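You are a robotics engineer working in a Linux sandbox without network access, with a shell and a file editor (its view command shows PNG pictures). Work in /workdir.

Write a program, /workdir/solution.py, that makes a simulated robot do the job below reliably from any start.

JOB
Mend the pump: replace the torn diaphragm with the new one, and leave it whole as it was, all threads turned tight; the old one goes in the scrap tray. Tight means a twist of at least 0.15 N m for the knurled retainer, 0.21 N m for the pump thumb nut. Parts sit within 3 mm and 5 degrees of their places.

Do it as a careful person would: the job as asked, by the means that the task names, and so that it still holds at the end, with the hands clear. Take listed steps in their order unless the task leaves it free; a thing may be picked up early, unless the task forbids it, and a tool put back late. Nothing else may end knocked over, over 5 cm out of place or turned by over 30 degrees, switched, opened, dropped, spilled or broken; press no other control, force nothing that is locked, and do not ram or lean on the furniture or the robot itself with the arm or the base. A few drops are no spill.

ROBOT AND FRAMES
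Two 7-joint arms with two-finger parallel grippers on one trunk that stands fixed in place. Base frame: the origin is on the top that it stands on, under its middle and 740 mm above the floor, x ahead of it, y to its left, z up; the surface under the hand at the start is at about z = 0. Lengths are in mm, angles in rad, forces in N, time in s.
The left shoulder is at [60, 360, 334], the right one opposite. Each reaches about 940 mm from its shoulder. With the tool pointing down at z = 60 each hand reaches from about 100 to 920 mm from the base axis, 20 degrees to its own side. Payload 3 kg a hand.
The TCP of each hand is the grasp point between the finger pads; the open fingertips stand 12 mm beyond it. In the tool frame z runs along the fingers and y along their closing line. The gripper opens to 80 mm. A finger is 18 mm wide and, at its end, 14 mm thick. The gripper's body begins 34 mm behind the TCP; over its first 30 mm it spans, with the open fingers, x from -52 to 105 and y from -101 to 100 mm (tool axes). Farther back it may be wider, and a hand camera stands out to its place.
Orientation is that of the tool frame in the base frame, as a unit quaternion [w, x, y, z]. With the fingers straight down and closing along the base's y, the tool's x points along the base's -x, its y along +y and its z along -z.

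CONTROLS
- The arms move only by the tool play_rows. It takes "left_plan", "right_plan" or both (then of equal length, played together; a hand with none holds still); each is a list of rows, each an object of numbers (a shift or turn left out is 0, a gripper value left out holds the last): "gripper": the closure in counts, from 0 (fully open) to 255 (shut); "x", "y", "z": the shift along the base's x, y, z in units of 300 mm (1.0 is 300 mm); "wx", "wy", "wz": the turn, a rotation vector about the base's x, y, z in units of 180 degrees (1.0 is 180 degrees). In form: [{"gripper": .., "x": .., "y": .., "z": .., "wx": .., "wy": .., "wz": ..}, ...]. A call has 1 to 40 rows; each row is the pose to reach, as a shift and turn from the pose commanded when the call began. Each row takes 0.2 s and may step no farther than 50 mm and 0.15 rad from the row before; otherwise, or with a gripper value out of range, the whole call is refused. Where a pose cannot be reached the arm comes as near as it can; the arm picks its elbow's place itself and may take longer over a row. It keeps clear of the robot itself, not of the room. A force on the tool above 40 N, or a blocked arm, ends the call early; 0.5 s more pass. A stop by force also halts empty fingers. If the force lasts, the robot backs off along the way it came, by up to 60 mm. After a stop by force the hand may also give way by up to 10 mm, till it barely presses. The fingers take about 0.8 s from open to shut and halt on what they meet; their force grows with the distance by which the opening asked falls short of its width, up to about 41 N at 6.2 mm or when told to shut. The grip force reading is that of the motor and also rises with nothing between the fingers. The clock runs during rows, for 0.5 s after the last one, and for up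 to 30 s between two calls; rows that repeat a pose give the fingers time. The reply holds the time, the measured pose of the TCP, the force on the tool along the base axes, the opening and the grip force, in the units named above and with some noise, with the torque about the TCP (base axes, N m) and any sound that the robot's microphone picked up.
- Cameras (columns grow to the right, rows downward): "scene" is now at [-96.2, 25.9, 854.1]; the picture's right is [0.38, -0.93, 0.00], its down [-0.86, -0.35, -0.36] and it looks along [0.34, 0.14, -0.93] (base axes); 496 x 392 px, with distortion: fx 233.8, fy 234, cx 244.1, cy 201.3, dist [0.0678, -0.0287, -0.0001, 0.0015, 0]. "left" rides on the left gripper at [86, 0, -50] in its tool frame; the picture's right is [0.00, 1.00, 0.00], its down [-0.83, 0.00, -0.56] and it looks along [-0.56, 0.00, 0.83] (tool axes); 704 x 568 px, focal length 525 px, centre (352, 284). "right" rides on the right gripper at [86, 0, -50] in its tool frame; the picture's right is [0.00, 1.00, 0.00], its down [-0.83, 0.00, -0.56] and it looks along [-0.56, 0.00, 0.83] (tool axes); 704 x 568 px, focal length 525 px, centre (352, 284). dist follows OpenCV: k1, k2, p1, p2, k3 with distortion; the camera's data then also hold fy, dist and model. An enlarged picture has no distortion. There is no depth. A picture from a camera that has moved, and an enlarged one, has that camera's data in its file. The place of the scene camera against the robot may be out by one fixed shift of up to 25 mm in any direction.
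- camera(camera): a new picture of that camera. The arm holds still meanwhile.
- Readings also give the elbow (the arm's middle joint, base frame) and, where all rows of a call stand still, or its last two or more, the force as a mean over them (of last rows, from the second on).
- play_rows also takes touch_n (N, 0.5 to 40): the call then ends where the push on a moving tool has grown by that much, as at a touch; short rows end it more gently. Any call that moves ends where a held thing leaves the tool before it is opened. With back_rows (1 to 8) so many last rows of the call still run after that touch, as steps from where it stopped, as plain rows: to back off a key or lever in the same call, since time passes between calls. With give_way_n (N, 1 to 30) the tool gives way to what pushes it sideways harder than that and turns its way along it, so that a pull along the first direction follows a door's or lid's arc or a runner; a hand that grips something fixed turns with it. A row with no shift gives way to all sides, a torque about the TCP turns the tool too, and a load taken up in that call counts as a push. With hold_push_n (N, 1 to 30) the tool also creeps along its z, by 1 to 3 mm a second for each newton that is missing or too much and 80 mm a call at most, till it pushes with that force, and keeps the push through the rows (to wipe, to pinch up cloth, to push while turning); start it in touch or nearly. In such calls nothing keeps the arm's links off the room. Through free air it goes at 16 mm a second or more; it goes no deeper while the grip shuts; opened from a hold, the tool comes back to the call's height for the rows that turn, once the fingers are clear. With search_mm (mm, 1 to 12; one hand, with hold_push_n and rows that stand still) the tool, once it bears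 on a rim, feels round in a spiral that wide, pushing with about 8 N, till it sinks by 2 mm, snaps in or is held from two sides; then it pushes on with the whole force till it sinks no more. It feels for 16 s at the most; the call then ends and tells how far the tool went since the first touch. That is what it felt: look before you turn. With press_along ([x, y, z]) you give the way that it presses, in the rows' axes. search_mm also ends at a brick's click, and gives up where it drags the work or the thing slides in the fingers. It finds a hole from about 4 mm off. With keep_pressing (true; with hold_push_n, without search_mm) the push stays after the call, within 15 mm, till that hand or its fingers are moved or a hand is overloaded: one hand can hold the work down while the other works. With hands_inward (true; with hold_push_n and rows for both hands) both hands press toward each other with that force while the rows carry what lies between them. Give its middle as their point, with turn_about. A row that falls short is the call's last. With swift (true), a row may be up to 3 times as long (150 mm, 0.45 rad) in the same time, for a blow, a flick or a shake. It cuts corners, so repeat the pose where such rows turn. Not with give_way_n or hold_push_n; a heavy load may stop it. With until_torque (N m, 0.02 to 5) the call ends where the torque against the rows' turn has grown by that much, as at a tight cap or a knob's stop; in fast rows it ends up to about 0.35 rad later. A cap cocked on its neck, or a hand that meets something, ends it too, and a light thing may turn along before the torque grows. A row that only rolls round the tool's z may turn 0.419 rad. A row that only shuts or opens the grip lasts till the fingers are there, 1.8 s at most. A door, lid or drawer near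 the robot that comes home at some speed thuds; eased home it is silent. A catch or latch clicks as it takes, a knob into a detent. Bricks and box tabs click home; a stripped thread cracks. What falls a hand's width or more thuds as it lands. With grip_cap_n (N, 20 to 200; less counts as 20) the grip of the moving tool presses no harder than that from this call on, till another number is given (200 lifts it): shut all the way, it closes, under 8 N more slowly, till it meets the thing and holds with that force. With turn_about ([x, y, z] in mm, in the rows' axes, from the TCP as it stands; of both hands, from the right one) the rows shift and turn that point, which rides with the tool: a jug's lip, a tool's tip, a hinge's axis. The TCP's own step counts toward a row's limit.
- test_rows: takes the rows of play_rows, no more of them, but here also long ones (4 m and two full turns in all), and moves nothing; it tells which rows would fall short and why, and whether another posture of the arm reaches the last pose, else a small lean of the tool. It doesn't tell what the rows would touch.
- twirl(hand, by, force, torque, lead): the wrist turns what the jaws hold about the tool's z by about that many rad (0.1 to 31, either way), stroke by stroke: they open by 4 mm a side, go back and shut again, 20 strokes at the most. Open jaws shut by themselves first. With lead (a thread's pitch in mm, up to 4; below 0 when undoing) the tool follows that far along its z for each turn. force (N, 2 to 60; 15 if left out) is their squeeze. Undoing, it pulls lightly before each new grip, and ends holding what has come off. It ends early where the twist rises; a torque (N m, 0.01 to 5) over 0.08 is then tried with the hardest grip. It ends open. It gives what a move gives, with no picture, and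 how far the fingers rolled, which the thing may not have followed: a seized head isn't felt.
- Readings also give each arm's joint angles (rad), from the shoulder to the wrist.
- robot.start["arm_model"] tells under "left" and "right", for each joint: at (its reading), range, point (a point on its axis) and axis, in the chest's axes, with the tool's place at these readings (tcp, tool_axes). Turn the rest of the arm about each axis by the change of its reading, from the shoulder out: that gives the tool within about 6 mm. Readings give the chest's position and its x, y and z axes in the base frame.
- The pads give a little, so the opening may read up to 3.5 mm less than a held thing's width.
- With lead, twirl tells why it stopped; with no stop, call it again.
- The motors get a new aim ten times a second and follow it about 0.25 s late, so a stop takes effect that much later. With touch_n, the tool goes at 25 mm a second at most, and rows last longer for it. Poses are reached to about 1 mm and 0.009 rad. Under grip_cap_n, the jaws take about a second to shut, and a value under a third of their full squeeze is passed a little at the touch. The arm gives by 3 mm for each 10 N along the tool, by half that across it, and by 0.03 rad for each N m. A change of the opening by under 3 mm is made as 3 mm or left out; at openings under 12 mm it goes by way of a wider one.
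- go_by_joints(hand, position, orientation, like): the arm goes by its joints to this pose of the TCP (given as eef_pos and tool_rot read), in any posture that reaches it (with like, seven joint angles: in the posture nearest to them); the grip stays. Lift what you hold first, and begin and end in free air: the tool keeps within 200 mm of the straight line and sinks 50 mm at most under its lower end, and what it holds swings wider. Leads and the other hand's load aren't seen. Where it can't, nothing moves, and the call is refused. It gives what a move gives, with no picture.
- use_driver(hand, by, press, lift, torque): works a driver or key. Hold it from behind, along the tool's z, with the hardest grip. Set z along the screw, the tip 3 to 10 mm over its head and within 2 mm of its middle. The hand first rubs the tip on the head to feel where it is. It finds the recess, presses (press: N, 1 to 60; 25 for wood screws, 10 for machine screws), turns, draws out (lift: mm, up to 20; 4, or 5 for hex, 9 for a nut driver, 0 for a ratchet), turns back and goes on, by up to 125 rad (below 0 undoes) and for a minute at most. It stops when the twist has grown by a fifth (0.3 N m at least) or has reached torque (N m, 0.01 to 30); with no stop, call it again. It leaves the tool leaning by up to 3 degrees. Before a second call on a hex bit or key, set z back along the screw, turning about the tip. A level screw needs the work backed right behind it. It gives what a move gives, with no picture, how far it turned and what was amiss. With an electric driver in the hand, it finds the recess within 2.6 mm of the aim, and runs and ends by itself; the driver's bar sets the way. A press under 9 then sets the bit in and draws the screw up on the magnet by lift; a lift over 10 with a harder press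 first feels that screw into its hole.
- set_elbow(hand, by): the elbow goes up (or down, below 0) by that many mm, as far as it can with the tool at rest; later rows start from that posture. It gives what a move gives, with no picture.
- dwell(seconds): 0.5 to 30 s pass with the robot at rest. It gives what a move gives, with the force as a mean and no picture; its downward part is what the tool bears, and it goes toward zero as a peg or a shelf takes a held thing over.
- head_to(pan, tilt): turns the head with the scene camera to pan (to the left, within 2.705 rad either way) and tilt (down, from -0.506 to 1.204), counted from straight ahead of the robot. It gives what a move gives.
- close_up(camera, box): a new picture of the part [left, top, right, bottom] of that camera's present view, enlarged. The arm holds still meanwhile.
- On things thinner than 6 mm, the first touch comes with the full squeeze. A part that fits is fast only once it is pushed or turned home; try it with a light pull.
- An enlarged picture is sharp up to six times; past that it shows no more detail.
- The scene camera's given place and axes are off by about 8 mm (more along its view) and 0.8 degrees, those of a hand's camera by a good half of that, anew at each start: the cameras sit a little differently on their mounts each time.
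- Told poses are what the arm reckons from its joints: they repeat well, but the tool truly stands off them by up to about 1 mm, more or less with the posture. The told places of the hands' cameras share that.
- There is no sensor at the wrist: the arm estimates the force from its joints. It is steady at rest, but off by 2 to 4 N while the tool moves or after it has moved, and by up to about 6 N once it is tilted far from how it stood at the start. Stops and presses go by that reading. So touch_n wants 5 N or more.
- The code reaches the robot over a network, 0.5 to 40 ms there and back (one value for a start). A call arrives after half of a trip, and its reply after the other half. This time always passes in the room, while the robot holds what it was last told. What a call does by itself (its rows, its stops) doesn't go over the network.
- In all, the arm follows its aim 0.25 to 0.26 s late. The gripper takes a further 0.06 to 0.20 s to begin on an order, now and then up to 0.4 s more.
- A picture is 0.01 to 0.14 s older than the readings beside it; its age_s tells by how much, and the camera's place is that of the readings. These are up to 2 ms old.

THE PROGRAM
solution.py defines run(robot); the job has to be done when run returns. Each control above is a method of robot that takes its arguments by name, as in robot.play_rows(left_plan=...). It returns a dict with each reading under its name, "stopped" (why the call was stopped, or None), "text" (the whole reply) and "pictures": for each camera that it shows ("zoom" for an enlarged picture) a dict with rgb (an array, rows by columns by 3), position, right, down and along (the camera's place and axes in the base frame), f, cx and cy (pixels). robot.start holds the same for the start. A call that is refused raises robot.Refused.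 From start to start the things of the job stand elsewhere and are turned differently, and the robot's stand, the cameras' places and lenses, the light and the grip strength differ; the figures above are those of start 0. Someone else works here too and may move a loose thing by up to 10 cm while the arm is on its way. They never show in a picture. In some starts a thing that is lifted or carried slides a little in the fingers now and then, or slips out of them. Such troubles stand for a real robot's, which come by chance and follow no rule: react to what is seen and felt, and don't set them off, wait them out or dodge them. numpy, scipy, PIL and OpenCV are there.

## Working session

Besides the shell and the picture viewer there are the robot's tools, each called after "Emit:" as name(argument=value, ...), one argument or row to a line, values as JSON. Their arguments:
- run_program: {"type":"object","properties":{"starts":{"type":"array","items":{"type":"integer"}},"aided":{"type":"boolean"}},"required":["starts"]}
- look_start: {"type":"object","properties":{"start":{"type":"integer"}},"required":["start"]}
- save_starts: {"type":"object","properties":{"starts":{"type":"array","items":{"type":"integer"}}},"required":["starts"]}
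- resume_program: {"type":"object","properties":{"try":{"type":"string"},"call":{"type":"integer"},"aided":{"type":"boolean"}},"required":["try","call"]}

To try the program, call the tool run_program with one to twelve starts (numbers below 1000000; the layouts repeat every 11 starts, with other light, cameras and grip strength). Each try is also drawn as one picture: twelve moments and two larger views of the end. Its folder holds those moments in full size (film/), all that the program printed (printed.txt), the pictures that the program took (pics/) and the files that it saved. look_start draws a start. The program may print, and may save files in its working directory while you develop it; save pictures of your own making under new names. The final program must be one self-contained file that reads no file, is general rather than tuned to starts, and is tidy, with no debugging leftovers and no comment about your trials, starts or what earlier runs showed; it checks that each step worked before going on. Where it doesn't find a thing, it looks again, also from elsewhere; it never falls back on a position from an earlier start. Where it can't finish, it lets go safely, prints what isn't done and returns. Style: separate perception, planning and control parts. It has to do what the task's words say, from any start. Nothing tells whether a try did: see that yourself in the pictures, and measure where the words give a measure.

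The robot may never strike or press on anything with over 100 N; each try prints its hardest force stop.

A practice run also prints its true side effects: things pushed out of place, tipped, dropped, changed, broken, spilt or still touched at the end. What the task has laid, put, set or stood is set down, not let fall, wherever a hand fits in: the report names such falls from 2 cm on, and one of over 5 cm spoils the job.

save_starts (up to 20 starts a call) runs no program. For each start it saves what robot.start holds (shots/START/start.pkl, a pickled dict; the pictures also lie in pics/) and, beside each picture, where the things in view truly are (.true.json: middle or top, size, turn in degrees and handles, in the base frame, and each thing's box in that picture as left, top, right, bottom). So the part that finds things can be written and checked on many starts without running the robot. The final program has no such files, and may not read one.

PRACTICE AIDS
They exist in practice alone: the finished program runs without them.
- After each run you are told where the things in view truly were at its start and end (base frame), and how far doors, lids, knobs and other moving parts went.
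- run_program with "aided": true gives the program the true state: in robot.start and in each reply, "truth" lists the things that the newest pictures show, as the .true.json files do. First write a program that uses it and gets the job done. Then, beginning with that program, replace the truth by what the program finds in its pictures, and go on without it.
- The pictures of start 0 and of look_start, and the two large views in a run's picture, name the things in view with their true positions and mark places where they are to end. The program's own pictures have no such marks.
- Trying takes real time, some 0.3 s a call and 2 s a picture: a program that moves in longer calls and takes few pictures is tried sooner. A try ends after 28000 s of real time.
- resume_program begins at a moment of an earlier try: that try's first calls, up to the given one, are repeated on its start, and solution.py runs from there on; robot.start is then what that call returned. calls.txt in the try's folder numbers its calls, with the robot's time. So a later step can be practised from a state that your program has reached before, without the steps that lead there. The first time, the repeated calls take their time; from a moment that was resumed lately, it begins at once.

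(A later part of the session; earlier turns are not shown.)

View /workdir/pics/all_scene.png

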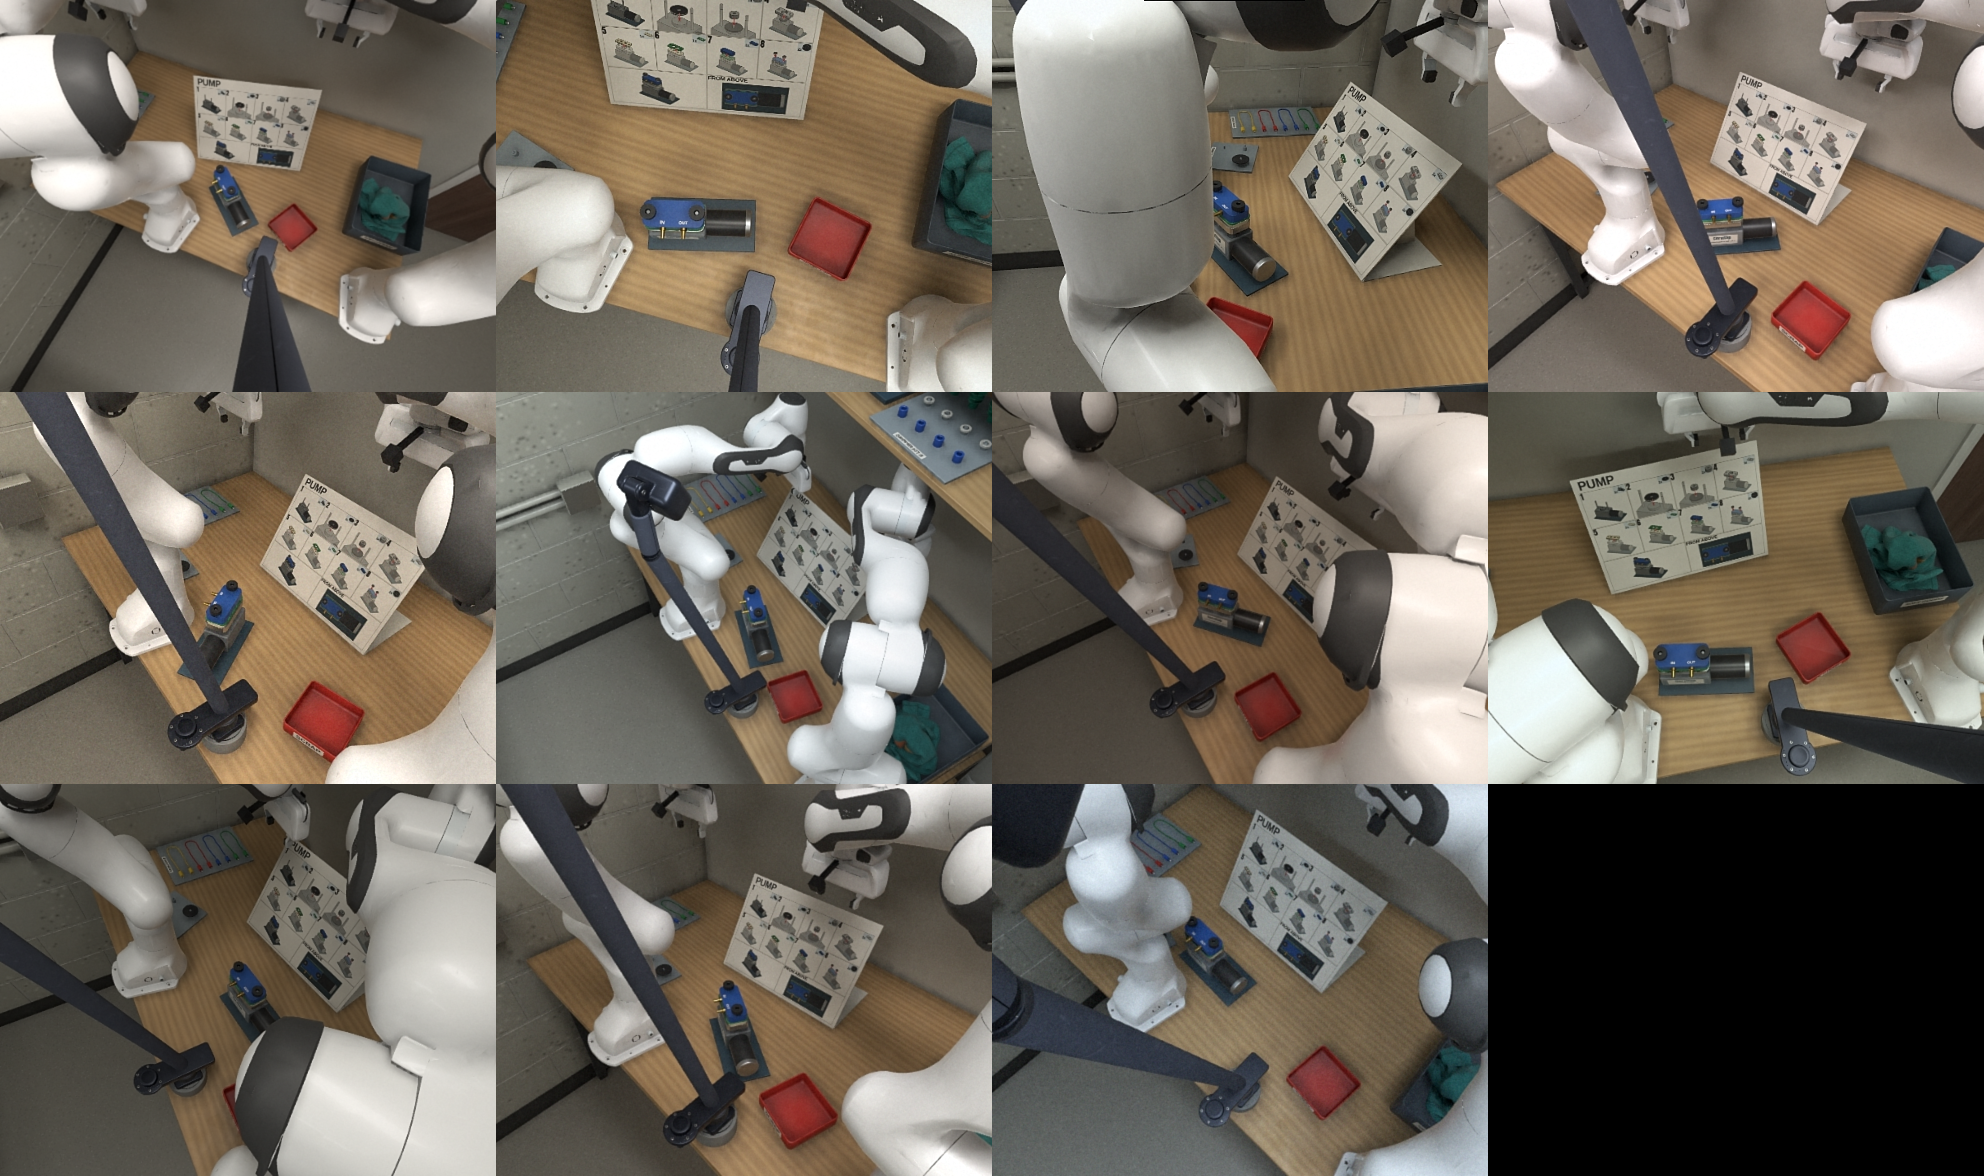

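```bash
mkdir -p /workdir/dev; cd /workdir; cat > dev/base.py <<'EOF'
import numpy as np, cv2, pickle
from scipy.spatial.transform import Rotation as Rot

def quat_R(q): return Rot.from_quat([q[1],q[2],q[3],q[0]]).as_matrix()
def R_quat(R):
    x,y,z,w=Rot.from_matrix(R).as_quat(); return [float(w),float(x),float(y),float(z)]
DOWN=np.diag([-1.,1,-1])
def down(yaw,pitch=0.0):
    return Rot.from_euler('z',yaw).as_matrix()@Rot.from_euler('y',pitch).as_matrix()@DOWN
class Arm:
    def __init__(s,robot,hand):
        s.robot=robot; s.hand=hand; s.r=robot.start
        s.p=np.array(s.r[hand+'_eef_pos']); s.R=quat_R(s.r[hand+'_tool_rot'])
    def rows(s,p,R,step=45,astep=0.14):
        d=np.array(p,float)-s.p; w=Rot.from_matrix(R@s.R.T).as_rotvec()
        n=max(1,int(np.ceil(max(np.linalg.norm(d)/step,np.linalg.norm(w)/astep))))
        return [dict(zip(['x','y','z','wx','wy','wz'],map(float,[*(d*k/n/300),*(w*k/n/np.pi)]))) for k in range(1,n+1)]
    def move(s,p,R=None,step=45,**kw):
        R=s.R if R is None else R
        rows=s.rows(p,R,step)
        s.r=s.robot.play_rows(**{s.hand+'_plan':rows},**kw)
        s.p=np.array(p,float); s.R=R
        m=np.array(s.r[s.hand+'_eef_pos'])
        print('move',s.hand,np.round(p,1),'->',m,s.r['stopped'],s.r[s.hand+'_joint angles'])
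        if s.r['stopped'] or np.linalg.norm(m-s.p)>3:
            print(s.r['text'])
            s.p=m; s.R=quat_R(s.r[s.hand+'_tool_rot'])
        return s.r
EOF
cat dev/base.py > solution.py; cat >> solution.py <<'EOF'
def run(robot):
    a=Arm(robot,'right')
    r=a.move([300,100,400],down(0.2))
    print(r['text']); print(r.keys(), r['pictures'].keys())
    r=robot.camera(camera='right')
    print(r['text'])
    r=a.move([260,170,330],down(0.2,-0.4))
    r=robot.camera(camera='right')
    for box in ([0,0,352,284],[352,0,704,284],[0,284,352,568],[352,284,704,568]):
        r=robot.close_up(camera='right',box=box)
    print(r['text'])
    r=a.move([260,170,300],down(0.0))
    r=robot.camera(camera='right')
    r=a.move([220,200,260],down(0.0))
    r=robot.camera(camera='right')
    r=robot.close_up(camera='scene',box=[190,70,330,180])
EOF
```

```text
(no output)
```

Emit:
run_program(
  starts=[0],
  aided=true,
)

```text
start 0: the program ran to its end; ended at 6 s after 13 calls; force stops 0; side effects: none; picture: runs/002_start0/film.png
truly, at the start (base frame, mm): pump body middle [163.0, 174.0, 71.0], turned -131.0 degrees; chamber plate middle [192.0, 208.0, 90.0], turned -131.0 degrees; head gasket middle [192.0, 208.0, 109.0], turned -131.0 degrees; pump head middle [185.0, 214.0, 121.0], turned -131.0 degrees; pump thumb nut middle [221.0, 241.0, 139.0], turned -131.0 degrees; pump thumb nut middle [163.0, 175.0, 139.0], turned -131.0 degrees; pump scrap top [162.0, -61.0, 4.0], turned -120.0 degrees; pump leaflet middle [444.0, 209.0, 133.0], turned -76.0 degrees
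truly, at the end (base frame, mm): pump body middle [163.0, 174.0, 71.0], turned -131.0 degrees; chamber plate middle [192.0, 208.0, 90.0], turned -131.0 degrees; head gasket middle [192.0, 208.0, 109.0], turned -131.0 degrees; pump head middle [185.0, 214.0, 121.0], turned -131.0 degrees; pump thumb nut middle [221.0, 241.0, 139.0], turned -131.0 degrees; pump thumb nut middle [163.0, 175.0, 139.0], turned -131.0 degrees; pump scrap top [162.0, -61.0, 4.0], turned -120.0 degrees; pump leaflet middle [444.0, 209.0, 133.0], turned -76.0 degrees; scrap tray middle [162.0, -61.0, 18.0], turned -120.0 degrees
move right [300 100 400] -> [299.1 100.1 400.6] None [0.771, -0.133, 0.305, 2.037, 0.04, 1.236, 0.86]
t: 1.9
left_eef_pos: [379.4, 574.4, 433.7]
left_tool_rot: [0.0, 0.0, 1.0, 0.0]
left_ft_force: [0.0, 0.0, 0.0]
left_torque: [0.0, 0.01, 0.0]
left_opening: 80.1
left_gripper_force: 0.1
left_joint angles: [-0.581, -0.553, -0.009, 2.349, -0.005, 1.346, -0.588]
left_elbow: [-21.0, 307.9, 646.0]
right_eef_pos: [299.1, 100.1, 400.6]
right_tool_rot: [-0.001, -0.099, 0.995, -0.003]
right_ft_force: [-0.9, 1.3, -1.8]
right_torque: [0.04, -0.24, 0.03]
right_opening: 80.1
right_gripper_force: 0.1
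right_joint angles: [0.771, -0.133, 0.305, 2.037, 0.04, 1.236, 0.86]
right_elbow: [69.0, -316.9, 658.1]
right joints allow a turn about the tool's z of: [1.222, -4.538]
chest position: [-0.1, 0.0, 334.0]
chest axes: [[1.0, 0.0, 0.0], [0.0, 1.0, 0.0], [0.0, 0.0, 1.0]]
head pan, tilt: [0.386, 1.199]
dict_keys(['stopped', 'text', 't', 'left_eef_pos', 'left_tool_rot', 'left_ft_force', 'left_torque', 'left_opening', 'left_gripper_force', 'left_joint angles', 'left_elbow', 'right_eef_pos', 'right_tool_rot', 'right_ft_force', 'right_torque', 'right_opening', 'right_gripper_force', 'right_joint angles', 'right_elbow', "right joints allow a turn about the tool's z of", 'chest position', 'chest axes', 'head pan, tilt', 'truth', 'pictures']) dict_keys([])
taken
move right [260 170 330] -> [259.7 169.6 329.9] None [0.817, -0.024, 0.471, 2.162, -0.456, 0.864, 1.363]
2.00 times; it has an f, cx and cy of its own
move right [260 170 300] -> [260.2 170.5 300.4] None [0.773, 0.094, 0.447, 2.047, -0.051, 1.005, 1.25]
move right [220 200 260] -> [219.4 200.  259.9] None [0.838, 0.199, 0.475, 2.035, -0.119, 0.93, 1.379]
```

```bash
cd /workdir; ls -R runs/002_start0; cat runs/002_start0/calls.txt
```

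```text
runs/002_start0:
calls.txt
film
film.png
pics
printed.txt
solution.py

runs/002_start0/film:
00_0s.png
01_0s.png
02_0s.png
03_6s.png
04_6s.png
05_6s.png
06_6s.png
07_6s.png
08_6s.png
09_6s.png
10_6s.png
11_6s.png

runs/002_start0/pics:
000_left.json
000_left.png
000_right.json
000_right.png
000_scene.json
000_scene.png
002_right.json
002_right.png
004_right.json
004_right.png
005_zoom.json
005_zoom.png
006_zoom.json
006_zoom.png
007_zoom.json
007_zoom.png
008_zoom.json
008_zoom.png
010_right.json
010_right.png
013_right.json
013_right.png
014_zoom.json
014_zoom.png
1 1.9 s play_rows
2 1.9 s camera
3 3.2 s play_rows
4 3.3 s camera
5 3.3 s close_up
6 3.4 s close_up
7 3.4 s close_up
8 3.4 s close_up
9 4.8 s play_rows
10 4.8 s camera
11 5.8 s play_rows
12 5.8 s camera
13 5.8 s close_up
```

View /workdir/runs/002_start0/film.png

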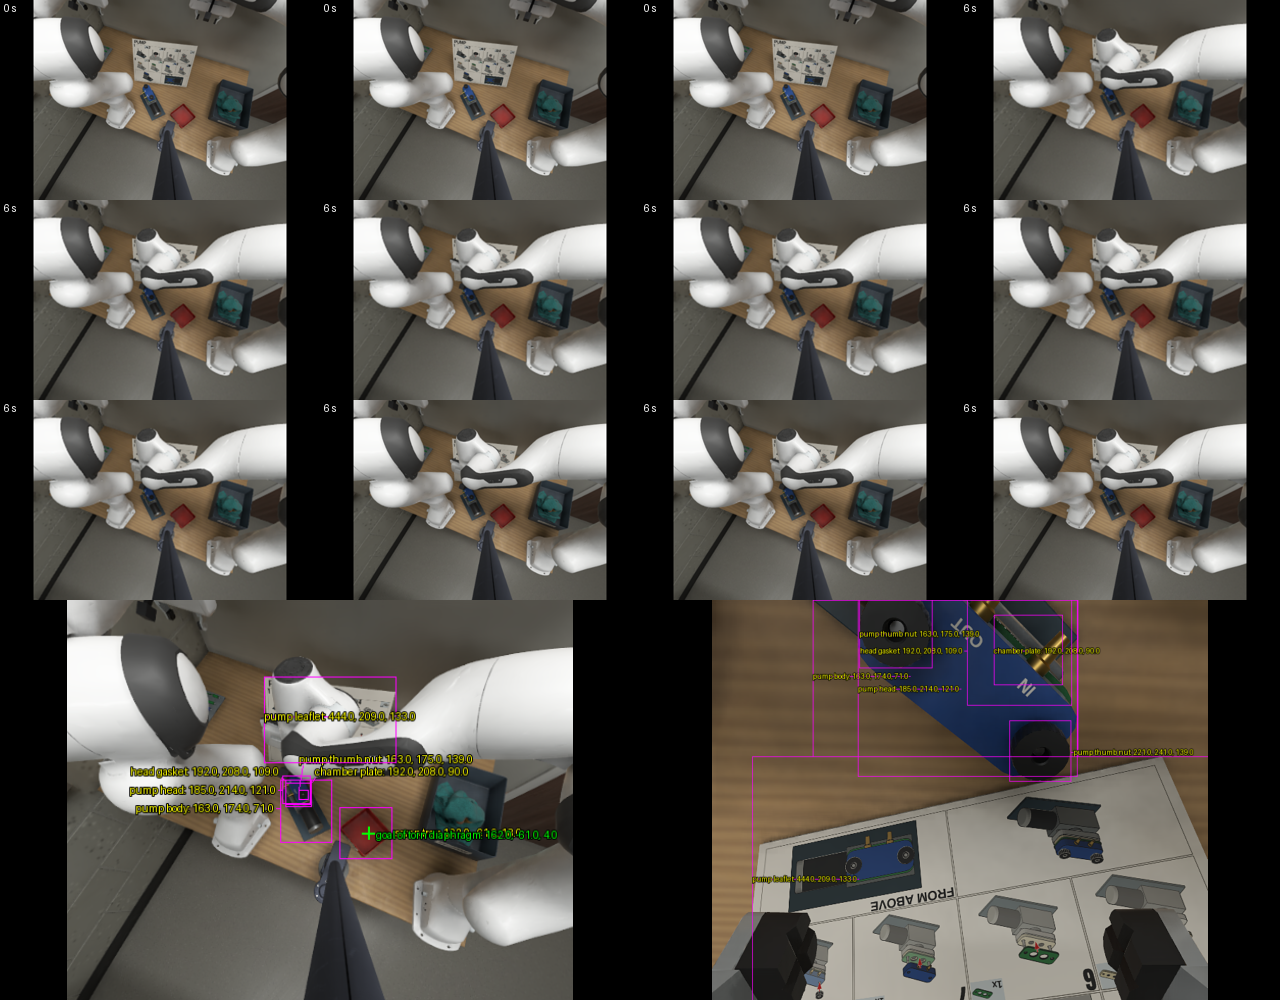

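```bash
cd /workdir; python3 -c "
from PIL import Image
p='runs/002_start0/pics/'
ims=[Image.open(p+f'00{i}_zoom.png') for i in (5,6,7,8)]
print(ims[0].size)
w,h=ims[0].size
W=Image.new('RGB',(2*w,2*h))
for i,im in enumerate(ims): W.paste(im,((i%2)*w,(i//2)*h))
W.rotate(180).save('pics/leaf.png')
"; cat runs/002_start0/pics/005_zoom.json
```

```text
(704, 568)
{"position": [162.4, 148.6, 343.2], "right": [-0.1988, 0.9801, -0.0018], "down": [0.5337, 0.1098, 0.8385], "along": [0.822, 0.1658, -0.5449], "f": 1050.7, "cx": 704.0, "cy": 568.0, "age_s": 0.037}
```

View /workdir/pics/leaf.png

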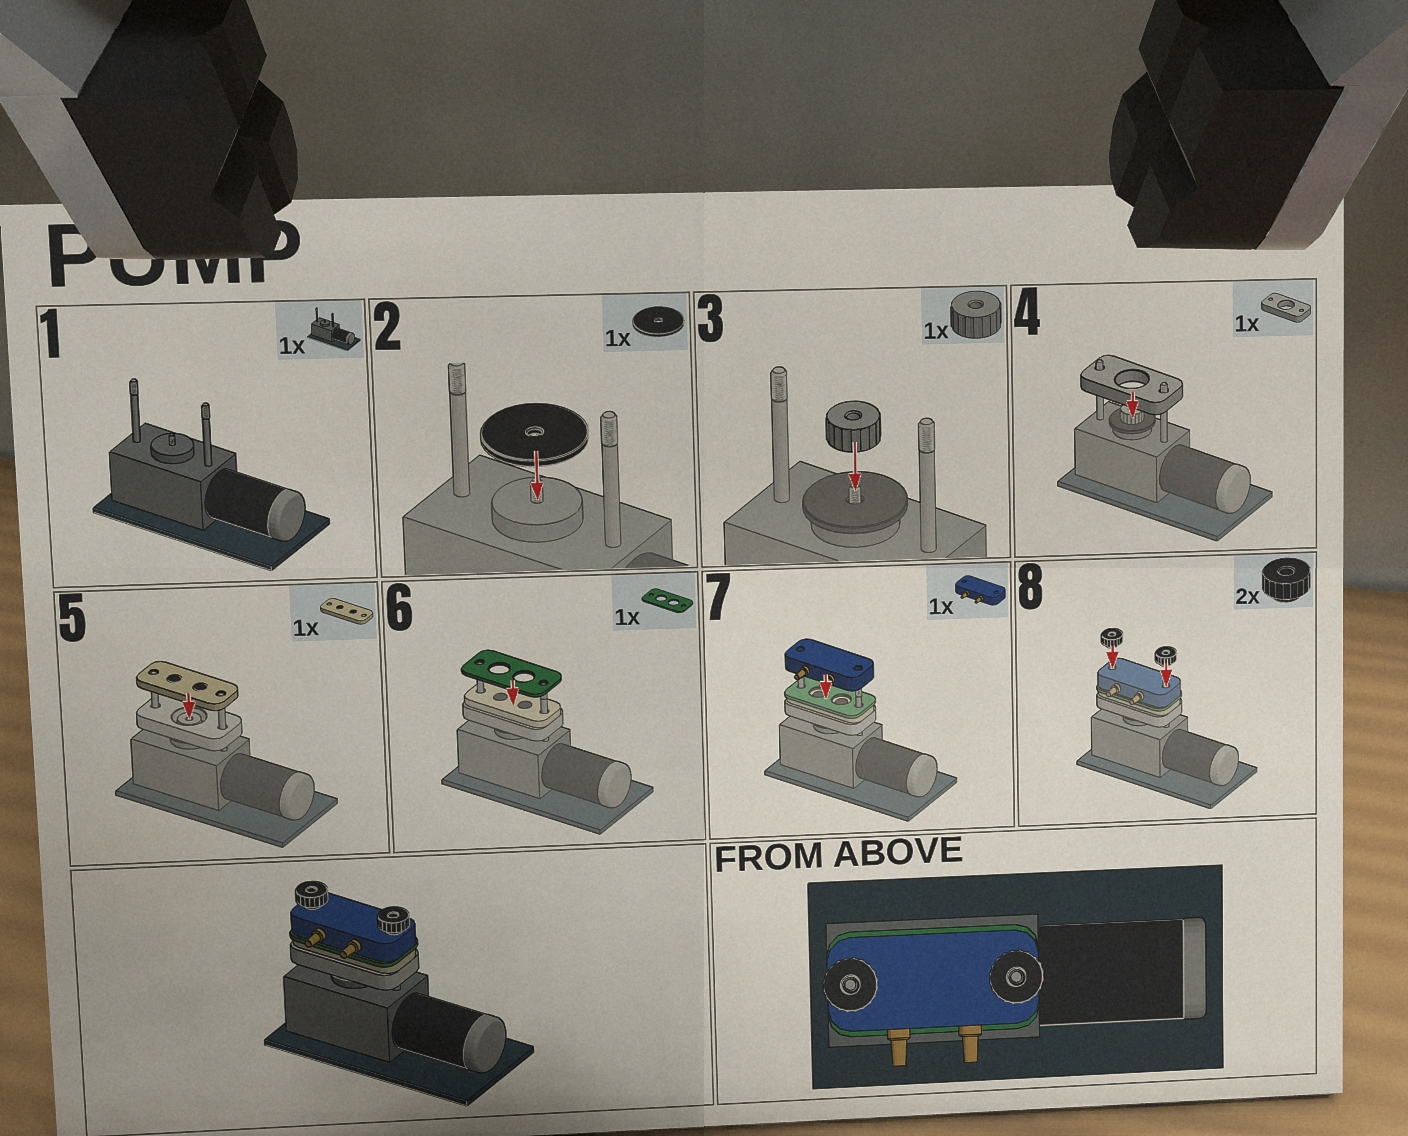

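```bash
cd /workdir; cat >> dev/base.py <<'EOF'
CAMP=np.array([86.,0,-50]); CAMA=np.array([-0.5611,0,0.8277])
def look_pose(target,dist,yaw,pitch=0.0):
    R=down(yaw,pitch)
    return np.array(target,float)-R@(CAMP+CAMA*dist),R
def snap(robot,cam,name,box=None):
    r=robot.camera(camera=cam) if box is None else robot.close_up(camera=cam,box=box)
    p=r['pictures'][cam if box is None else 'zoom']
    pickle.dump((p,{k:v for k,v in r.items() if k!='pictures'}),open(name+'.pkl','wb'))
    cv2.imwrite(name+'.png',p['rgb'][::-1,::-1,::-1])
    return r
EOF
cat dev/base.py > solution.py; cat >> solution.py <<'EOF'
def run(robot):
    a=Arm(robot,'right'); b=Arm(robot,'left')
    # start 3: stack at 195,177 yaw -47 ; new diaphragm 234,503
    yaw=np.radians(-47+90)
    a.move([300,100,400],down(0.2))
    p,R=look_pose([195,177,110],220,yaw); a.move(p,R); snap(robot,'right','a1')
    p,R=look_pose([195,177,110],200,yaw,-0.5); a.move(p,R); snap(robot,'right','a2')
    p,R=look_pose([195,177,110],200,yaw-np.pi/2); a.move(p,R); snap(robot,'right','a3')
    p,R=look_pose([195,177,130],220,yaw-np.pi/2,0.595); a.move(p,R); snap(robot,'right','a4')
    a.move([250,-50,330],down(0))
    b.move([330,540,400],down(-1.5))
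    r=b.move([300,540,330],down(-2.6))
    print(r['text'])
    snap(robot,'left','b1')
    p,R=look_pose([200,525,20],260,-2.6); b.move(p,R); snap(robot,'left','b2')
    p,R=look_pose([234,503,20],170,-2.6); b.move(p,R); snap(robot,'left','b3')
    p,R=look_pose([234,503,20],200,-2.6,-0.5); b.move(p,R); r=snap(robot,'left','b4')
    print(r['truth'])
    b.move([300,540,330],down(-2.6))
    p,R=look_pose([129,-132,10],300,np.radians(-90)); a.move(p+[0,0,50],R); snap(robot,'right','a5')
EOF
```

```text
(no output)
```

Emit:
run_program(
  starts=[3],
  aided=true,
)

```text
start 3: the program ran to its end; ended at 23 s after 22 calls; force stops 0; side effects: none; picture: runs/003_start3/film.png
truly, at the start (base frame, mm): pump body middle [226.0, 144.0, 71.0], turned -47.0 degrees; new diaphragm middle [234.0, 503.0, 22.0], turned -76.0 degrees; chamber plate middle [195.0, 177.0, 90.0], turned -47.0 degrees; valve plate middle [195.0, 177.0, 102.0], turned -47.0 degrees; head gasket middle [195.0, 177.0, 109.0], turned -47.0 degrees; pump head middle [188.0, 170.0, 121.0], turned -47.0 degrees; pump thumb nut middle [165.0, 209.0, 139.0], turned -47.0 degrees; pump thumb nut middle [225.0, 145.0, 139.0], turned -47.0 degrees; pump scrap top [129.0, -132.0, 4.0], turned -97.0 degrees; pump leaflet middle [505.0, 194.0, 133.0], turned -94.0 degrees; blue hose plug middle [388.0, 692.0, 15.0], turned -177.0 degrees; blue hose plug middle [426.0, 692.0, 15.0], turned -179.0 degrees; green hose plug middle [460.0, 692.0, 15.0], turned -179.0 degrees; green hose plug middle [498.0, 692.0, 15.0], turned 0.0 degrees; spares board middle [190.0, 534.0, 14.0], turned -76.0 degrees
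truly, at the end (base frame, mm): pump body middle [226.0, 144.0, 71.0], turned -47.0 degrees; new diaphragm middle [234.0, 503.0, 22.0], turned -76.0 degrees; chamber plate middle [195.0, 177.0, 90.0], turned -47.0 degrees; pump head middle [188.0, 170.0, 121.0], turned -47.0 degrees; pump thumb nut middle [165.0, 209.0, 139.0], turned -47.0 degrees; pump scrap top [129.0, -132.0, 4.0], turned -97.0 degrees; scrap tray middle [129.0, -132.0, 18.0], turned -97.0 degrees; spares board middle [190.0, 534.0, 14.0], turned -76.0 degrees; sensor hose board middle [362.0, 766.0, 4.0], turned -90.0 degrees
, 0.001]
right_ft_force: [2.3, 0.8, -1.7]
right_torque: [-0.3, 0.31, -0.15]
right_opening: 79.9
right_gripper_force: 0.1
right_joint angles: [0.745, -0.593, 0.253, 2.63, 0.162, 1.094, 0.887]
right_elbow: [-34.9, -419.8, 641.2]
left joints allow a turn about the tool's z of: [0.175, -4.712]
chest position: [0.1, -0.1, 334.0]
chest axes: [[1.0, 0.0, 0.0], [0.0, 1.0, 0.0], [0.0, 0.0, 1.0]]
move left [301.2 543.4 108.8] -> [301.3 543.5 108.9] None [0.955, -0.527, -1.686, 2.648, -0.634, 1.107, -2.723]
[{'name': 'pump body', 'centre': [226.0, 144.0, 71.0], 'size': [220.0, 110.0, 142.0], 'yaw': -47.0, 'tilt': 0, 'foot_top_z': [0.0, 142.0]}, {'name': 'new diaphragm', 'centre': [234.0, 503.0, 22.0], 'size': [52.0, 52.0, 4.0], 'yaw': -76.0, 'tilt': 0, 'foot_top_z': [20.0, 24.0]}, {'name': 'chamber plate', 'centre': [195.0, 177.0, 90.0], 'size': [112.0, 56.0, 16.0], 'yaw': -47.0, 'tilt': 0, 'foot_top_z': [82.0, 98.0]}, {'name': 'valve plate', 'centre': [195.0, 177.0, 102.0], 'size': [112.0, 48.0, 9.0], 'yaw': -47.0, 'tilt': 0, 'foot_top_z': [98.0, 107.0]}, {'name': 'head gasket', 'centre': [195.0, 177.0, 109.0], 'size': [112.0, 56.0, 4.0], 'yaw': -47.0, 'tilt': 0, 'foot_top_z': [107.0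, 111.0]}, {'name': 'pump head', 'centre': [188.0, 170.0, 121.0], 'size': [112.0, 70.0, 20.0], 'yaw': -47.0, 'tilt': 0, 'foot_top_z': [111.0, 131.0]}, {'name': 'pump thumb nut', 'centre': [165.0, 209.0, 139.0], 'size': [29.0, 29.0, 17.0], 'yaw': -47.0, 'tilt': 0, 'foot_top_z': [131.0, 148.0]}, {'name': 'pump thumb nut', 'centre': [225.0, 145.0, 139.0], 'size': [29.0, 29.0, 17.0], 'yaw': -47.0, 'tilt': 0, 'foot_top_z': [131.0, 148.0]}, {'name': 'pump scrap', 'top': [129.0, -132.0, 4.0], 'size': [124.0, 124.0], 'yaw': -97.0}, {'name': 'spares board', 'centre': [190.0, 534.0, 14.0], 'size': [160.0, 150.0, 27.0], 'yaw': -76.0, 'tilt': 0, 'foot_top_z': [0.0, 27.0]}, {'name': 'sensor hose board', 'centre': [362.0, 766.0, 4.0], 'size': [215.0, 310.0, 8.0], 'yaw': -90.0, 'tilt': 0, 'foot_top_z': [0.0, 8.0]}, {'name': 'scrap tray', 'centre': [129.0, -132.0, 18.0], 'size': [130.0, 130.0, 35.0], 'yaw': -97.0, 'tilt': 0, 'foot_top_z': [0.0, 35.0]}, {'name': 'pump leaflet', 'centre': [505.0, 194.0, 133.0], 'size': [420.0, 193.0, 265.0], 'yaw': -94.0, 'tilt': 0, 'foot_top_z': [0.0, 265.0]}]
move left [300 540 330] -> [299.9 539.8 330.2] None [0.232, -1.105, -0.73, 2.74, -0.654, 1.419, -2.634]
move right [129.  -49.7 258.3] -> [128.9 -49.4 257.5] None [0.171, -1.386, 1.103, 2.772, 1.066, 1.555, 2.073]
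```

```bash
cd /workdir; cat > dev/tile.py <<'EOF'
import sys
from PIL import Image
out,cols=sys.argv[1],int(sys.argv[2]); fs=sys.argv[3:]
sc=1.0
if fs[0].startswith('x'): sc=float(fs[0][1:]); fs=fs[1:]
ims=[Image.open(f).convert('RGB') for f in fs]
ims=[i.resize((int(i.size[0]*sc),int(i.size[1]*sc)),Image.LANCZOS) for i in ims]
w=max(i.size[0] for i in ims); h=max(i.size[1] for i in ims)
W=Image.new('RGB',(cols*w,((len(ims)+cols-1)//cols)*h))
for k,im in enumerate(ims): W.paste(im,((k%cols)*w,(k//cols)*h))
W.save(out)
EOF
cd runs/003_start3; grep move printed.txt; python3 ../../dev/tile.py ../../pics/t1.png 2 a1.png a2.png a3.png a4.png;  python3 ../../dev/tile.py ../../pics/t2.png 2 b2.png b3.png b4.png a5.png
```

```text
move right [300 100 400] -> [299.2 100.3 400.1] None [0.782, -0.136, 0.293, 2.044, 0.04, 1.225, 0.86]
move right [167.6 151.5 242.1] -> [192.1 141.9 271.6] None [0.894, -0.014, 0.419, 2.248, 0.003, 0.909, 0.661]
move right [137.7 123.5 198.8] -> [192.4 141.8 271.9] None [0.894, -0.014, 0.419, 2.248, 0.005, 0.909, 0.661]
move right [177.1 196.2 225.5] -> [192.4 141.9 271.8] None [0.894, -0.014, 0.419, 2.248, 0.005, 0.909, 0.661]
move right [224.3 145.5 260.4] -> [224.4 145.4 260.5] None [0.796, -0.017, 0.351, 2.358, 0.873, 0.744, 1.33]
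move right [250 -50 330] -> [250.1 -50.7 330.2] None [0.747, -0.595, 0.251, 2.632, 0.164, 1.093, 0.885]
move left [330 540 400] -> [329.9 540.1 399.6] None [-0.182, -0.798, -0.318, 2.564, -0.232, 1.356, -1.862]
move left [300 540 330] -> [300.1 539.9 330.1] None [0.028, -0.974, -0.59, 2.758, -0.492, 1.306, -2.796]
move left [251.3 555.9 185.2] -> [251.4 556.  184.8] None [-0.105, -0.866, -0.929, 3.03, -0.852, 0.935, -2.822]
move left [242.  507.8 110.7] -> [250.2 549.7 176. ] None [0.014, -0.986, -1.086, 3.032, -1.023, 1.042, -2.704]
move left [301.2 543.4 108.8] -> [301.3 543.5 108.9] None [0.955, -0.527, -1.686, 2.648, -0.634, 1.107, -2.723]
move left [300 540 330] -> [299.9 539.8 330.2] None [0.232, -1.105, -0.73, 2.74, -0.654, 1.419, -2.634]
move right [129.  -49.7 258.3] -> [128.9 -49.4 257.5] None [0.171, -1.386, 1.103, 2.772, 1.066, 1.555, 2.073]
```

View /workdir/pics/t1.png

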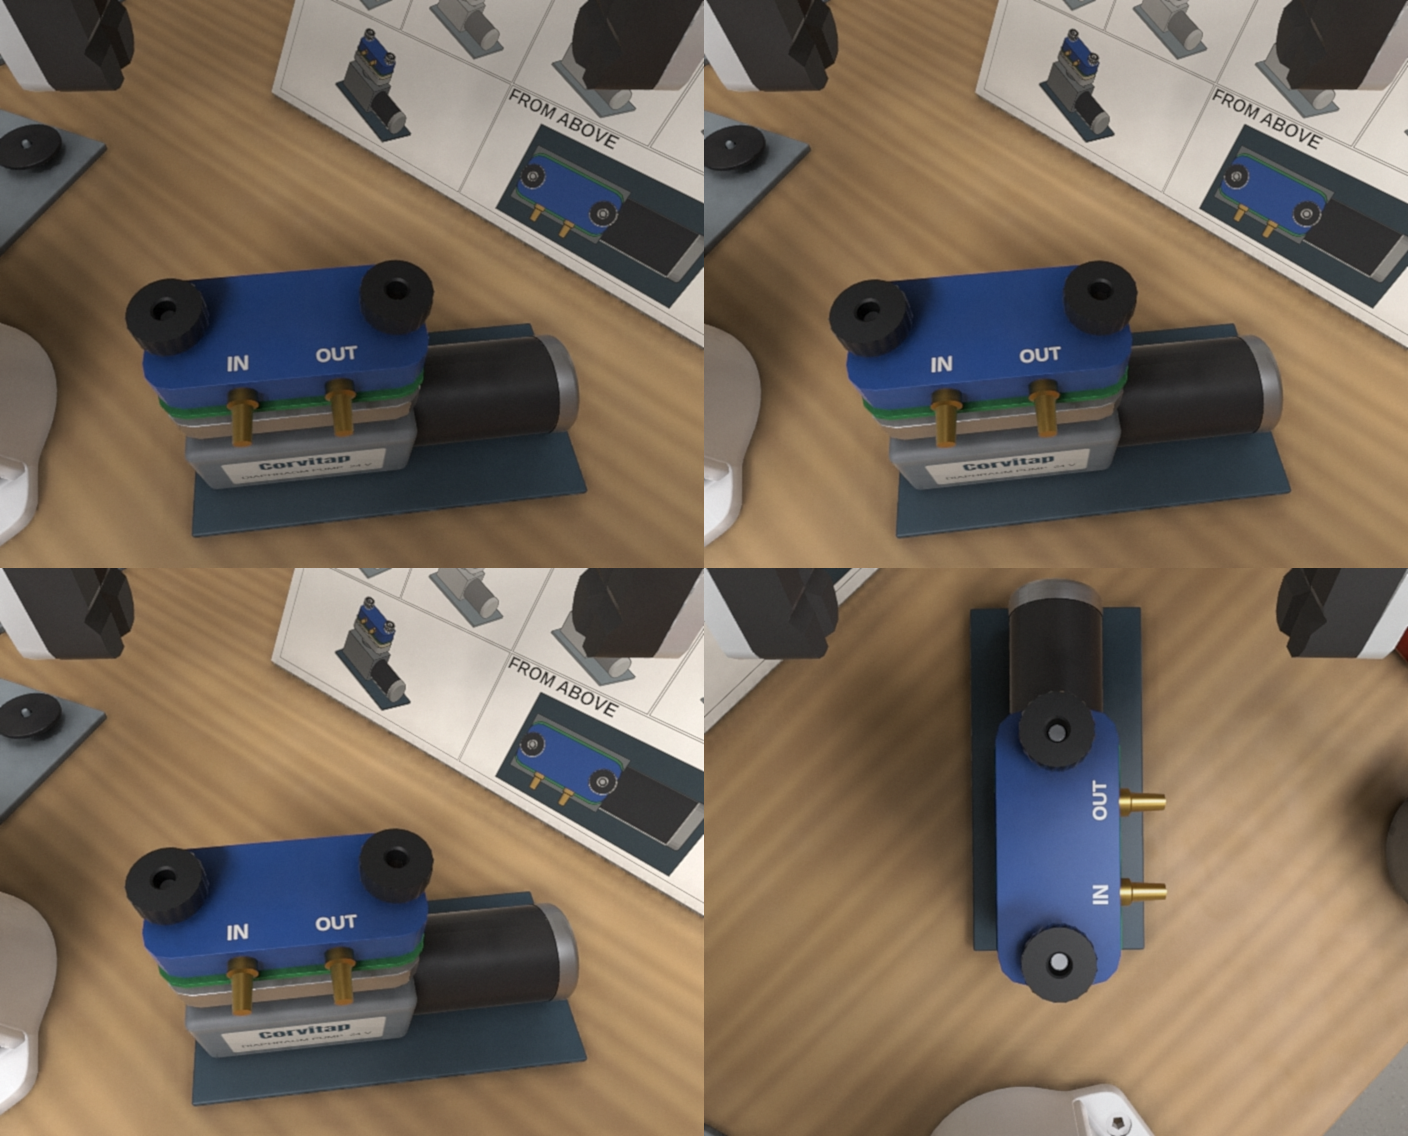

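View /workdir/pics/t2.png

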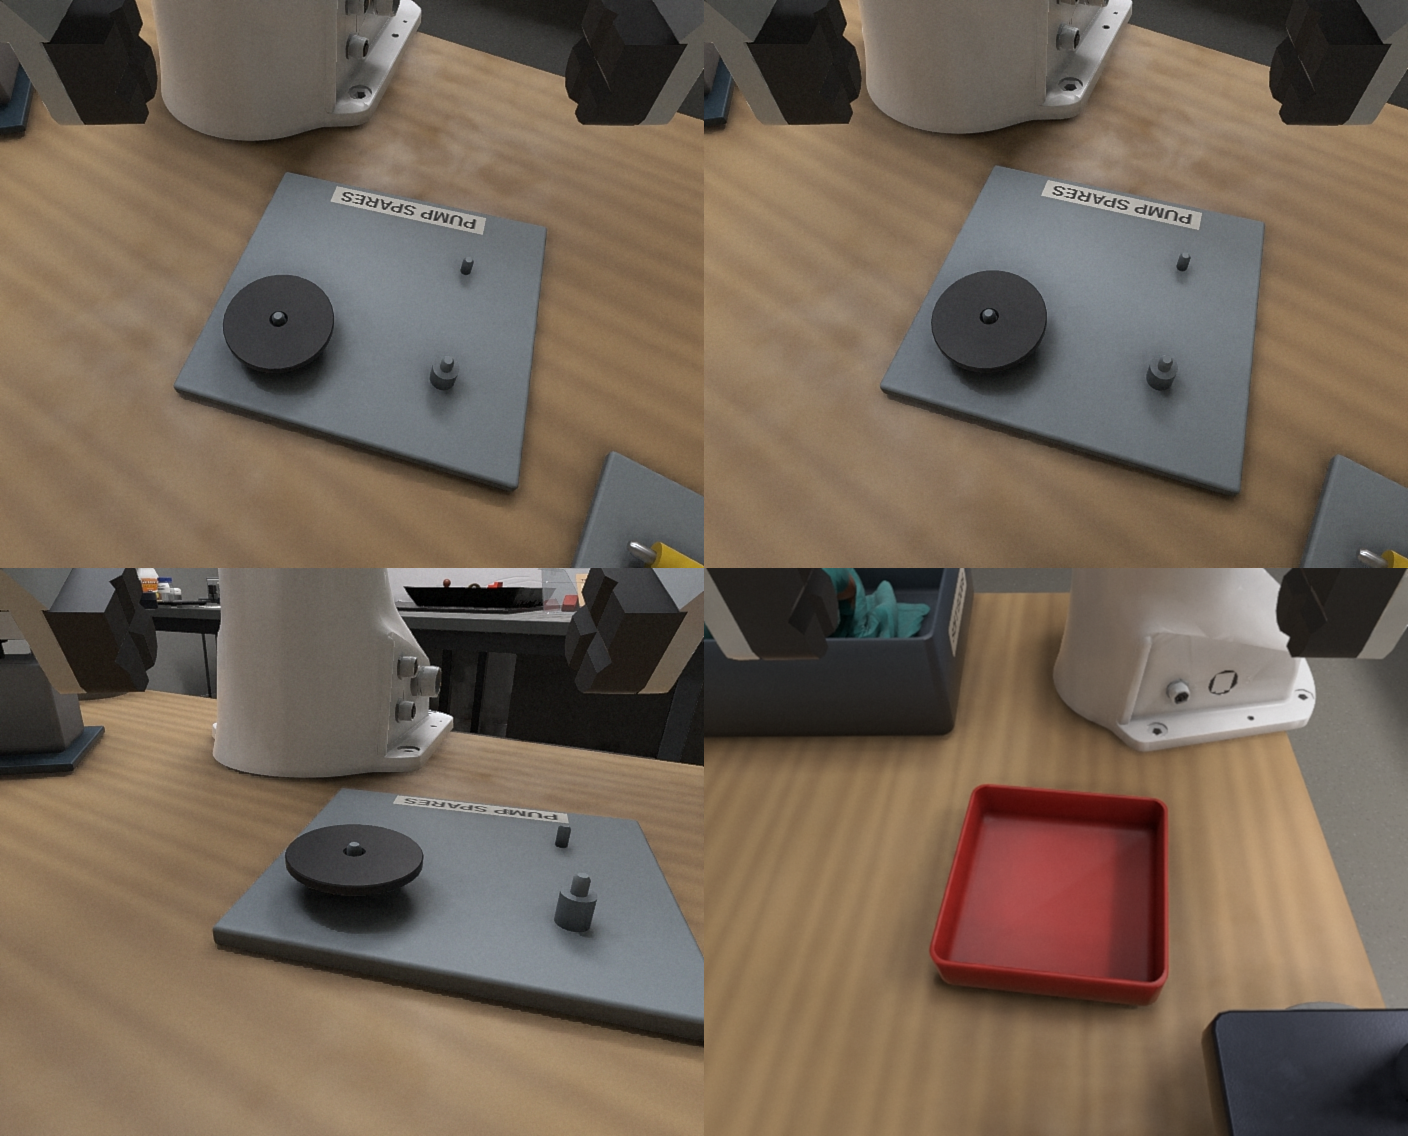

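```bash
cd /workdir/runs/003_start3; grep -v -E "^(left_|right_|chest|t:)" printed.txt | cut -c1-400
```

```text
move right [300 100 400] -> [299.2 100.3 400.1] None [0.782, -0.136, 0.293, 2.044, 0.04, 1.225, 0.86]
move right [167.6 151.5 242.1] -> [192.1 141.9 271.6] None [0.894, -0.014, 0.419, 2.248, 0.003, 0.909, 0.661]
right hand out of reach, approached as far as the arm can: row 5 (row 5: the arm would meet the other arm; short by 40.0 mm and 0.105 rad)
right joints allow a turn about the tool's z of: [1.222, -4.189]
move right [137.7 123.5 198.8] -> [192.4 141.8 271.9] None [0.894, -0.014, 0.419, 2.248, 0.005, 0.909, 0.661]
right hand out of reach, approached as far as the arm can: row 1 (row 1: the arm would meet the other arm; short by 23.0 mm and 0.122 rad)
right joints allow a turn about the tool's z of: [1.222, -4.189]
move right [177.1 196.2 225.5] -> [192.4 141.9 271.8] None [0.894, -0.014, 0.419, 2.248, 0.005, 0.909, 0.661]
right hand out of reach, approached as far as the arm can: row 1 (row 1: the arm would meet the other arm; short by 7.0 mm and 0.14 rad)
right joints allow a turn about the tool's z of: [1.222, -4.189]
move right [224.3 145.5 260.4] -> [224.4 145.4 260.5] None [0.796, -0.017, 0.351, 2.358, 0.873, 0.744, 1.33]
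move right [250 -50 330] -> [250.1 -50.7 330.2] None [0.747, -0.595, 0.251, 2.632, 0.164, 1.093, 0.885]
move left [330 540 400] -> [329.9 540.1 399.6] None [-0.182, -0.798, -0.318, 2.564, -0.232, 1.356, -1.862]
move left [300 540 330] -> [300.1 539.9 330.1] None [0.028, -0.974, -0.59, 2.758, -0.492, 1.306, -2.796]
left joints allow a turn about the tool's z of: [1.396, -5.934]
move left [251.3 555.9 185.2] -> [251.4 556.  184.8] None [-0.105, -0.866, -0.929, 3.03, -0.852, 0.935, -2.822]
move left [242.  507.8 110.7] -> [250.2 549.7 176. ] None [0.014, -0.986, -1.086, 3.032, -1.023, 1.042, -2.704]
left hand out of reach, approached as far as the arm can: row 1 (row 1: the arm would meet the robot's body; short by 33.0 mm and 0.0 rad)
left joints allow a turn about the tool's z of: [0.175, -4.712]
move left [301.2 543.4 108.8] -> [301.3 543.5 108.9] None [0.955, -0.527, -1.686, 2.648, -0.634, 1.107, -2.723]
[{'name': 'pump body', 'centre': [226.0, 144.0, 71.0], 'size': [220.0, 110.0, 142.0], 'yaw': -47.0, 'tilt': 0, 'foot_top_z': [0.0, 142.0]}, {'name': 'new diaphragm', 'centre': [234.0, 503.0, 22.0], 'size': [52.0, 52.0, 4.0], 'yaw': -76.0, 'tilt': 0, 'foot_top_z': [20.0, 24.0]}, {'name': 'chamber plate', 'centre': [195.0, 177.0, 90.0], 'size': [112.0, 56.0, 16.0], 'yaw': -47.0, 'tilt': 0, 'foot_top
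move left [300 540 330] -> [299.9 539.8 330.2] None [0.232, -1.105, -0.73, 2.74, -0.654, 1.419, -2.634]
move right [129.  -49.7 258.3] -> [128.9 -49.4 257.5] None [0.171, -1.386, 1.103, 2.772, 1.066, 1.555, 2.073]
```

Emit:
save_starts(
  starts=[11,12,13,14,15,16,17,18,19,20,21,22,33,1000,54321],
)

```text
shots/11: start.pkl, pics/000_scene.true.json, pics/000_right.true.json, pics/000_left.true.json
shots/12: start.pkl, pics/000_scene.true.json, pics/000_right.true.json, pics/000_left.true.json
shots/13: start.pkl, pics/000_scene.true.json, pics/000_right.true.json, pics/000_left.true.json
shots/14: start.pkl, pics/000_scene.true.json, pics/000_right.true.json, pics/000_left.true.json
shots/15: start.pkl, pics/000_scene.true.json, pics/000_right.true.json, pics/000_left.true.json
shots/16: start.pkl, pics/000_scene.true.json, pics/000_right.true.json, pics/000_left.true.json
shots/17: start.pkl, pics/000_scene.true.json, pics/000_right.true.json, pics/000_left.true.json
shots/18: start.pkl, pics/000_scene.true.json, pics/000_right.true.json, pics/000_left.true.json
shots/19: start.pkl, pics/000_scene.true.json, pics/000_right.true.json, pics/000_left.true.json
shots/20: start.pkl, pics/000_scene.true.json, pics/000_right.true.json, pics/000_left.true.json
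shots/21: start.pkl, pics/000_scene.true.json, pics/000_right.true.json, pics/000_left.true.json
shots/22: start.pkl, pics/000_scene.true.json, pics/000_right.true.json, pics/000_left.true.json
shots/33: start.pkl, pics/000_scene.true.json, pics/000_right.true.json, pics/000_left.true.json
shots/1000: start.pkl, pics/000_scene.true.json, pics/000_right.true.json, pics/000_left.true.json
shots/54321: start.pkl, pics/000_scene.true.json, pics/000_right.true.json, pics/000_left.true.json
```

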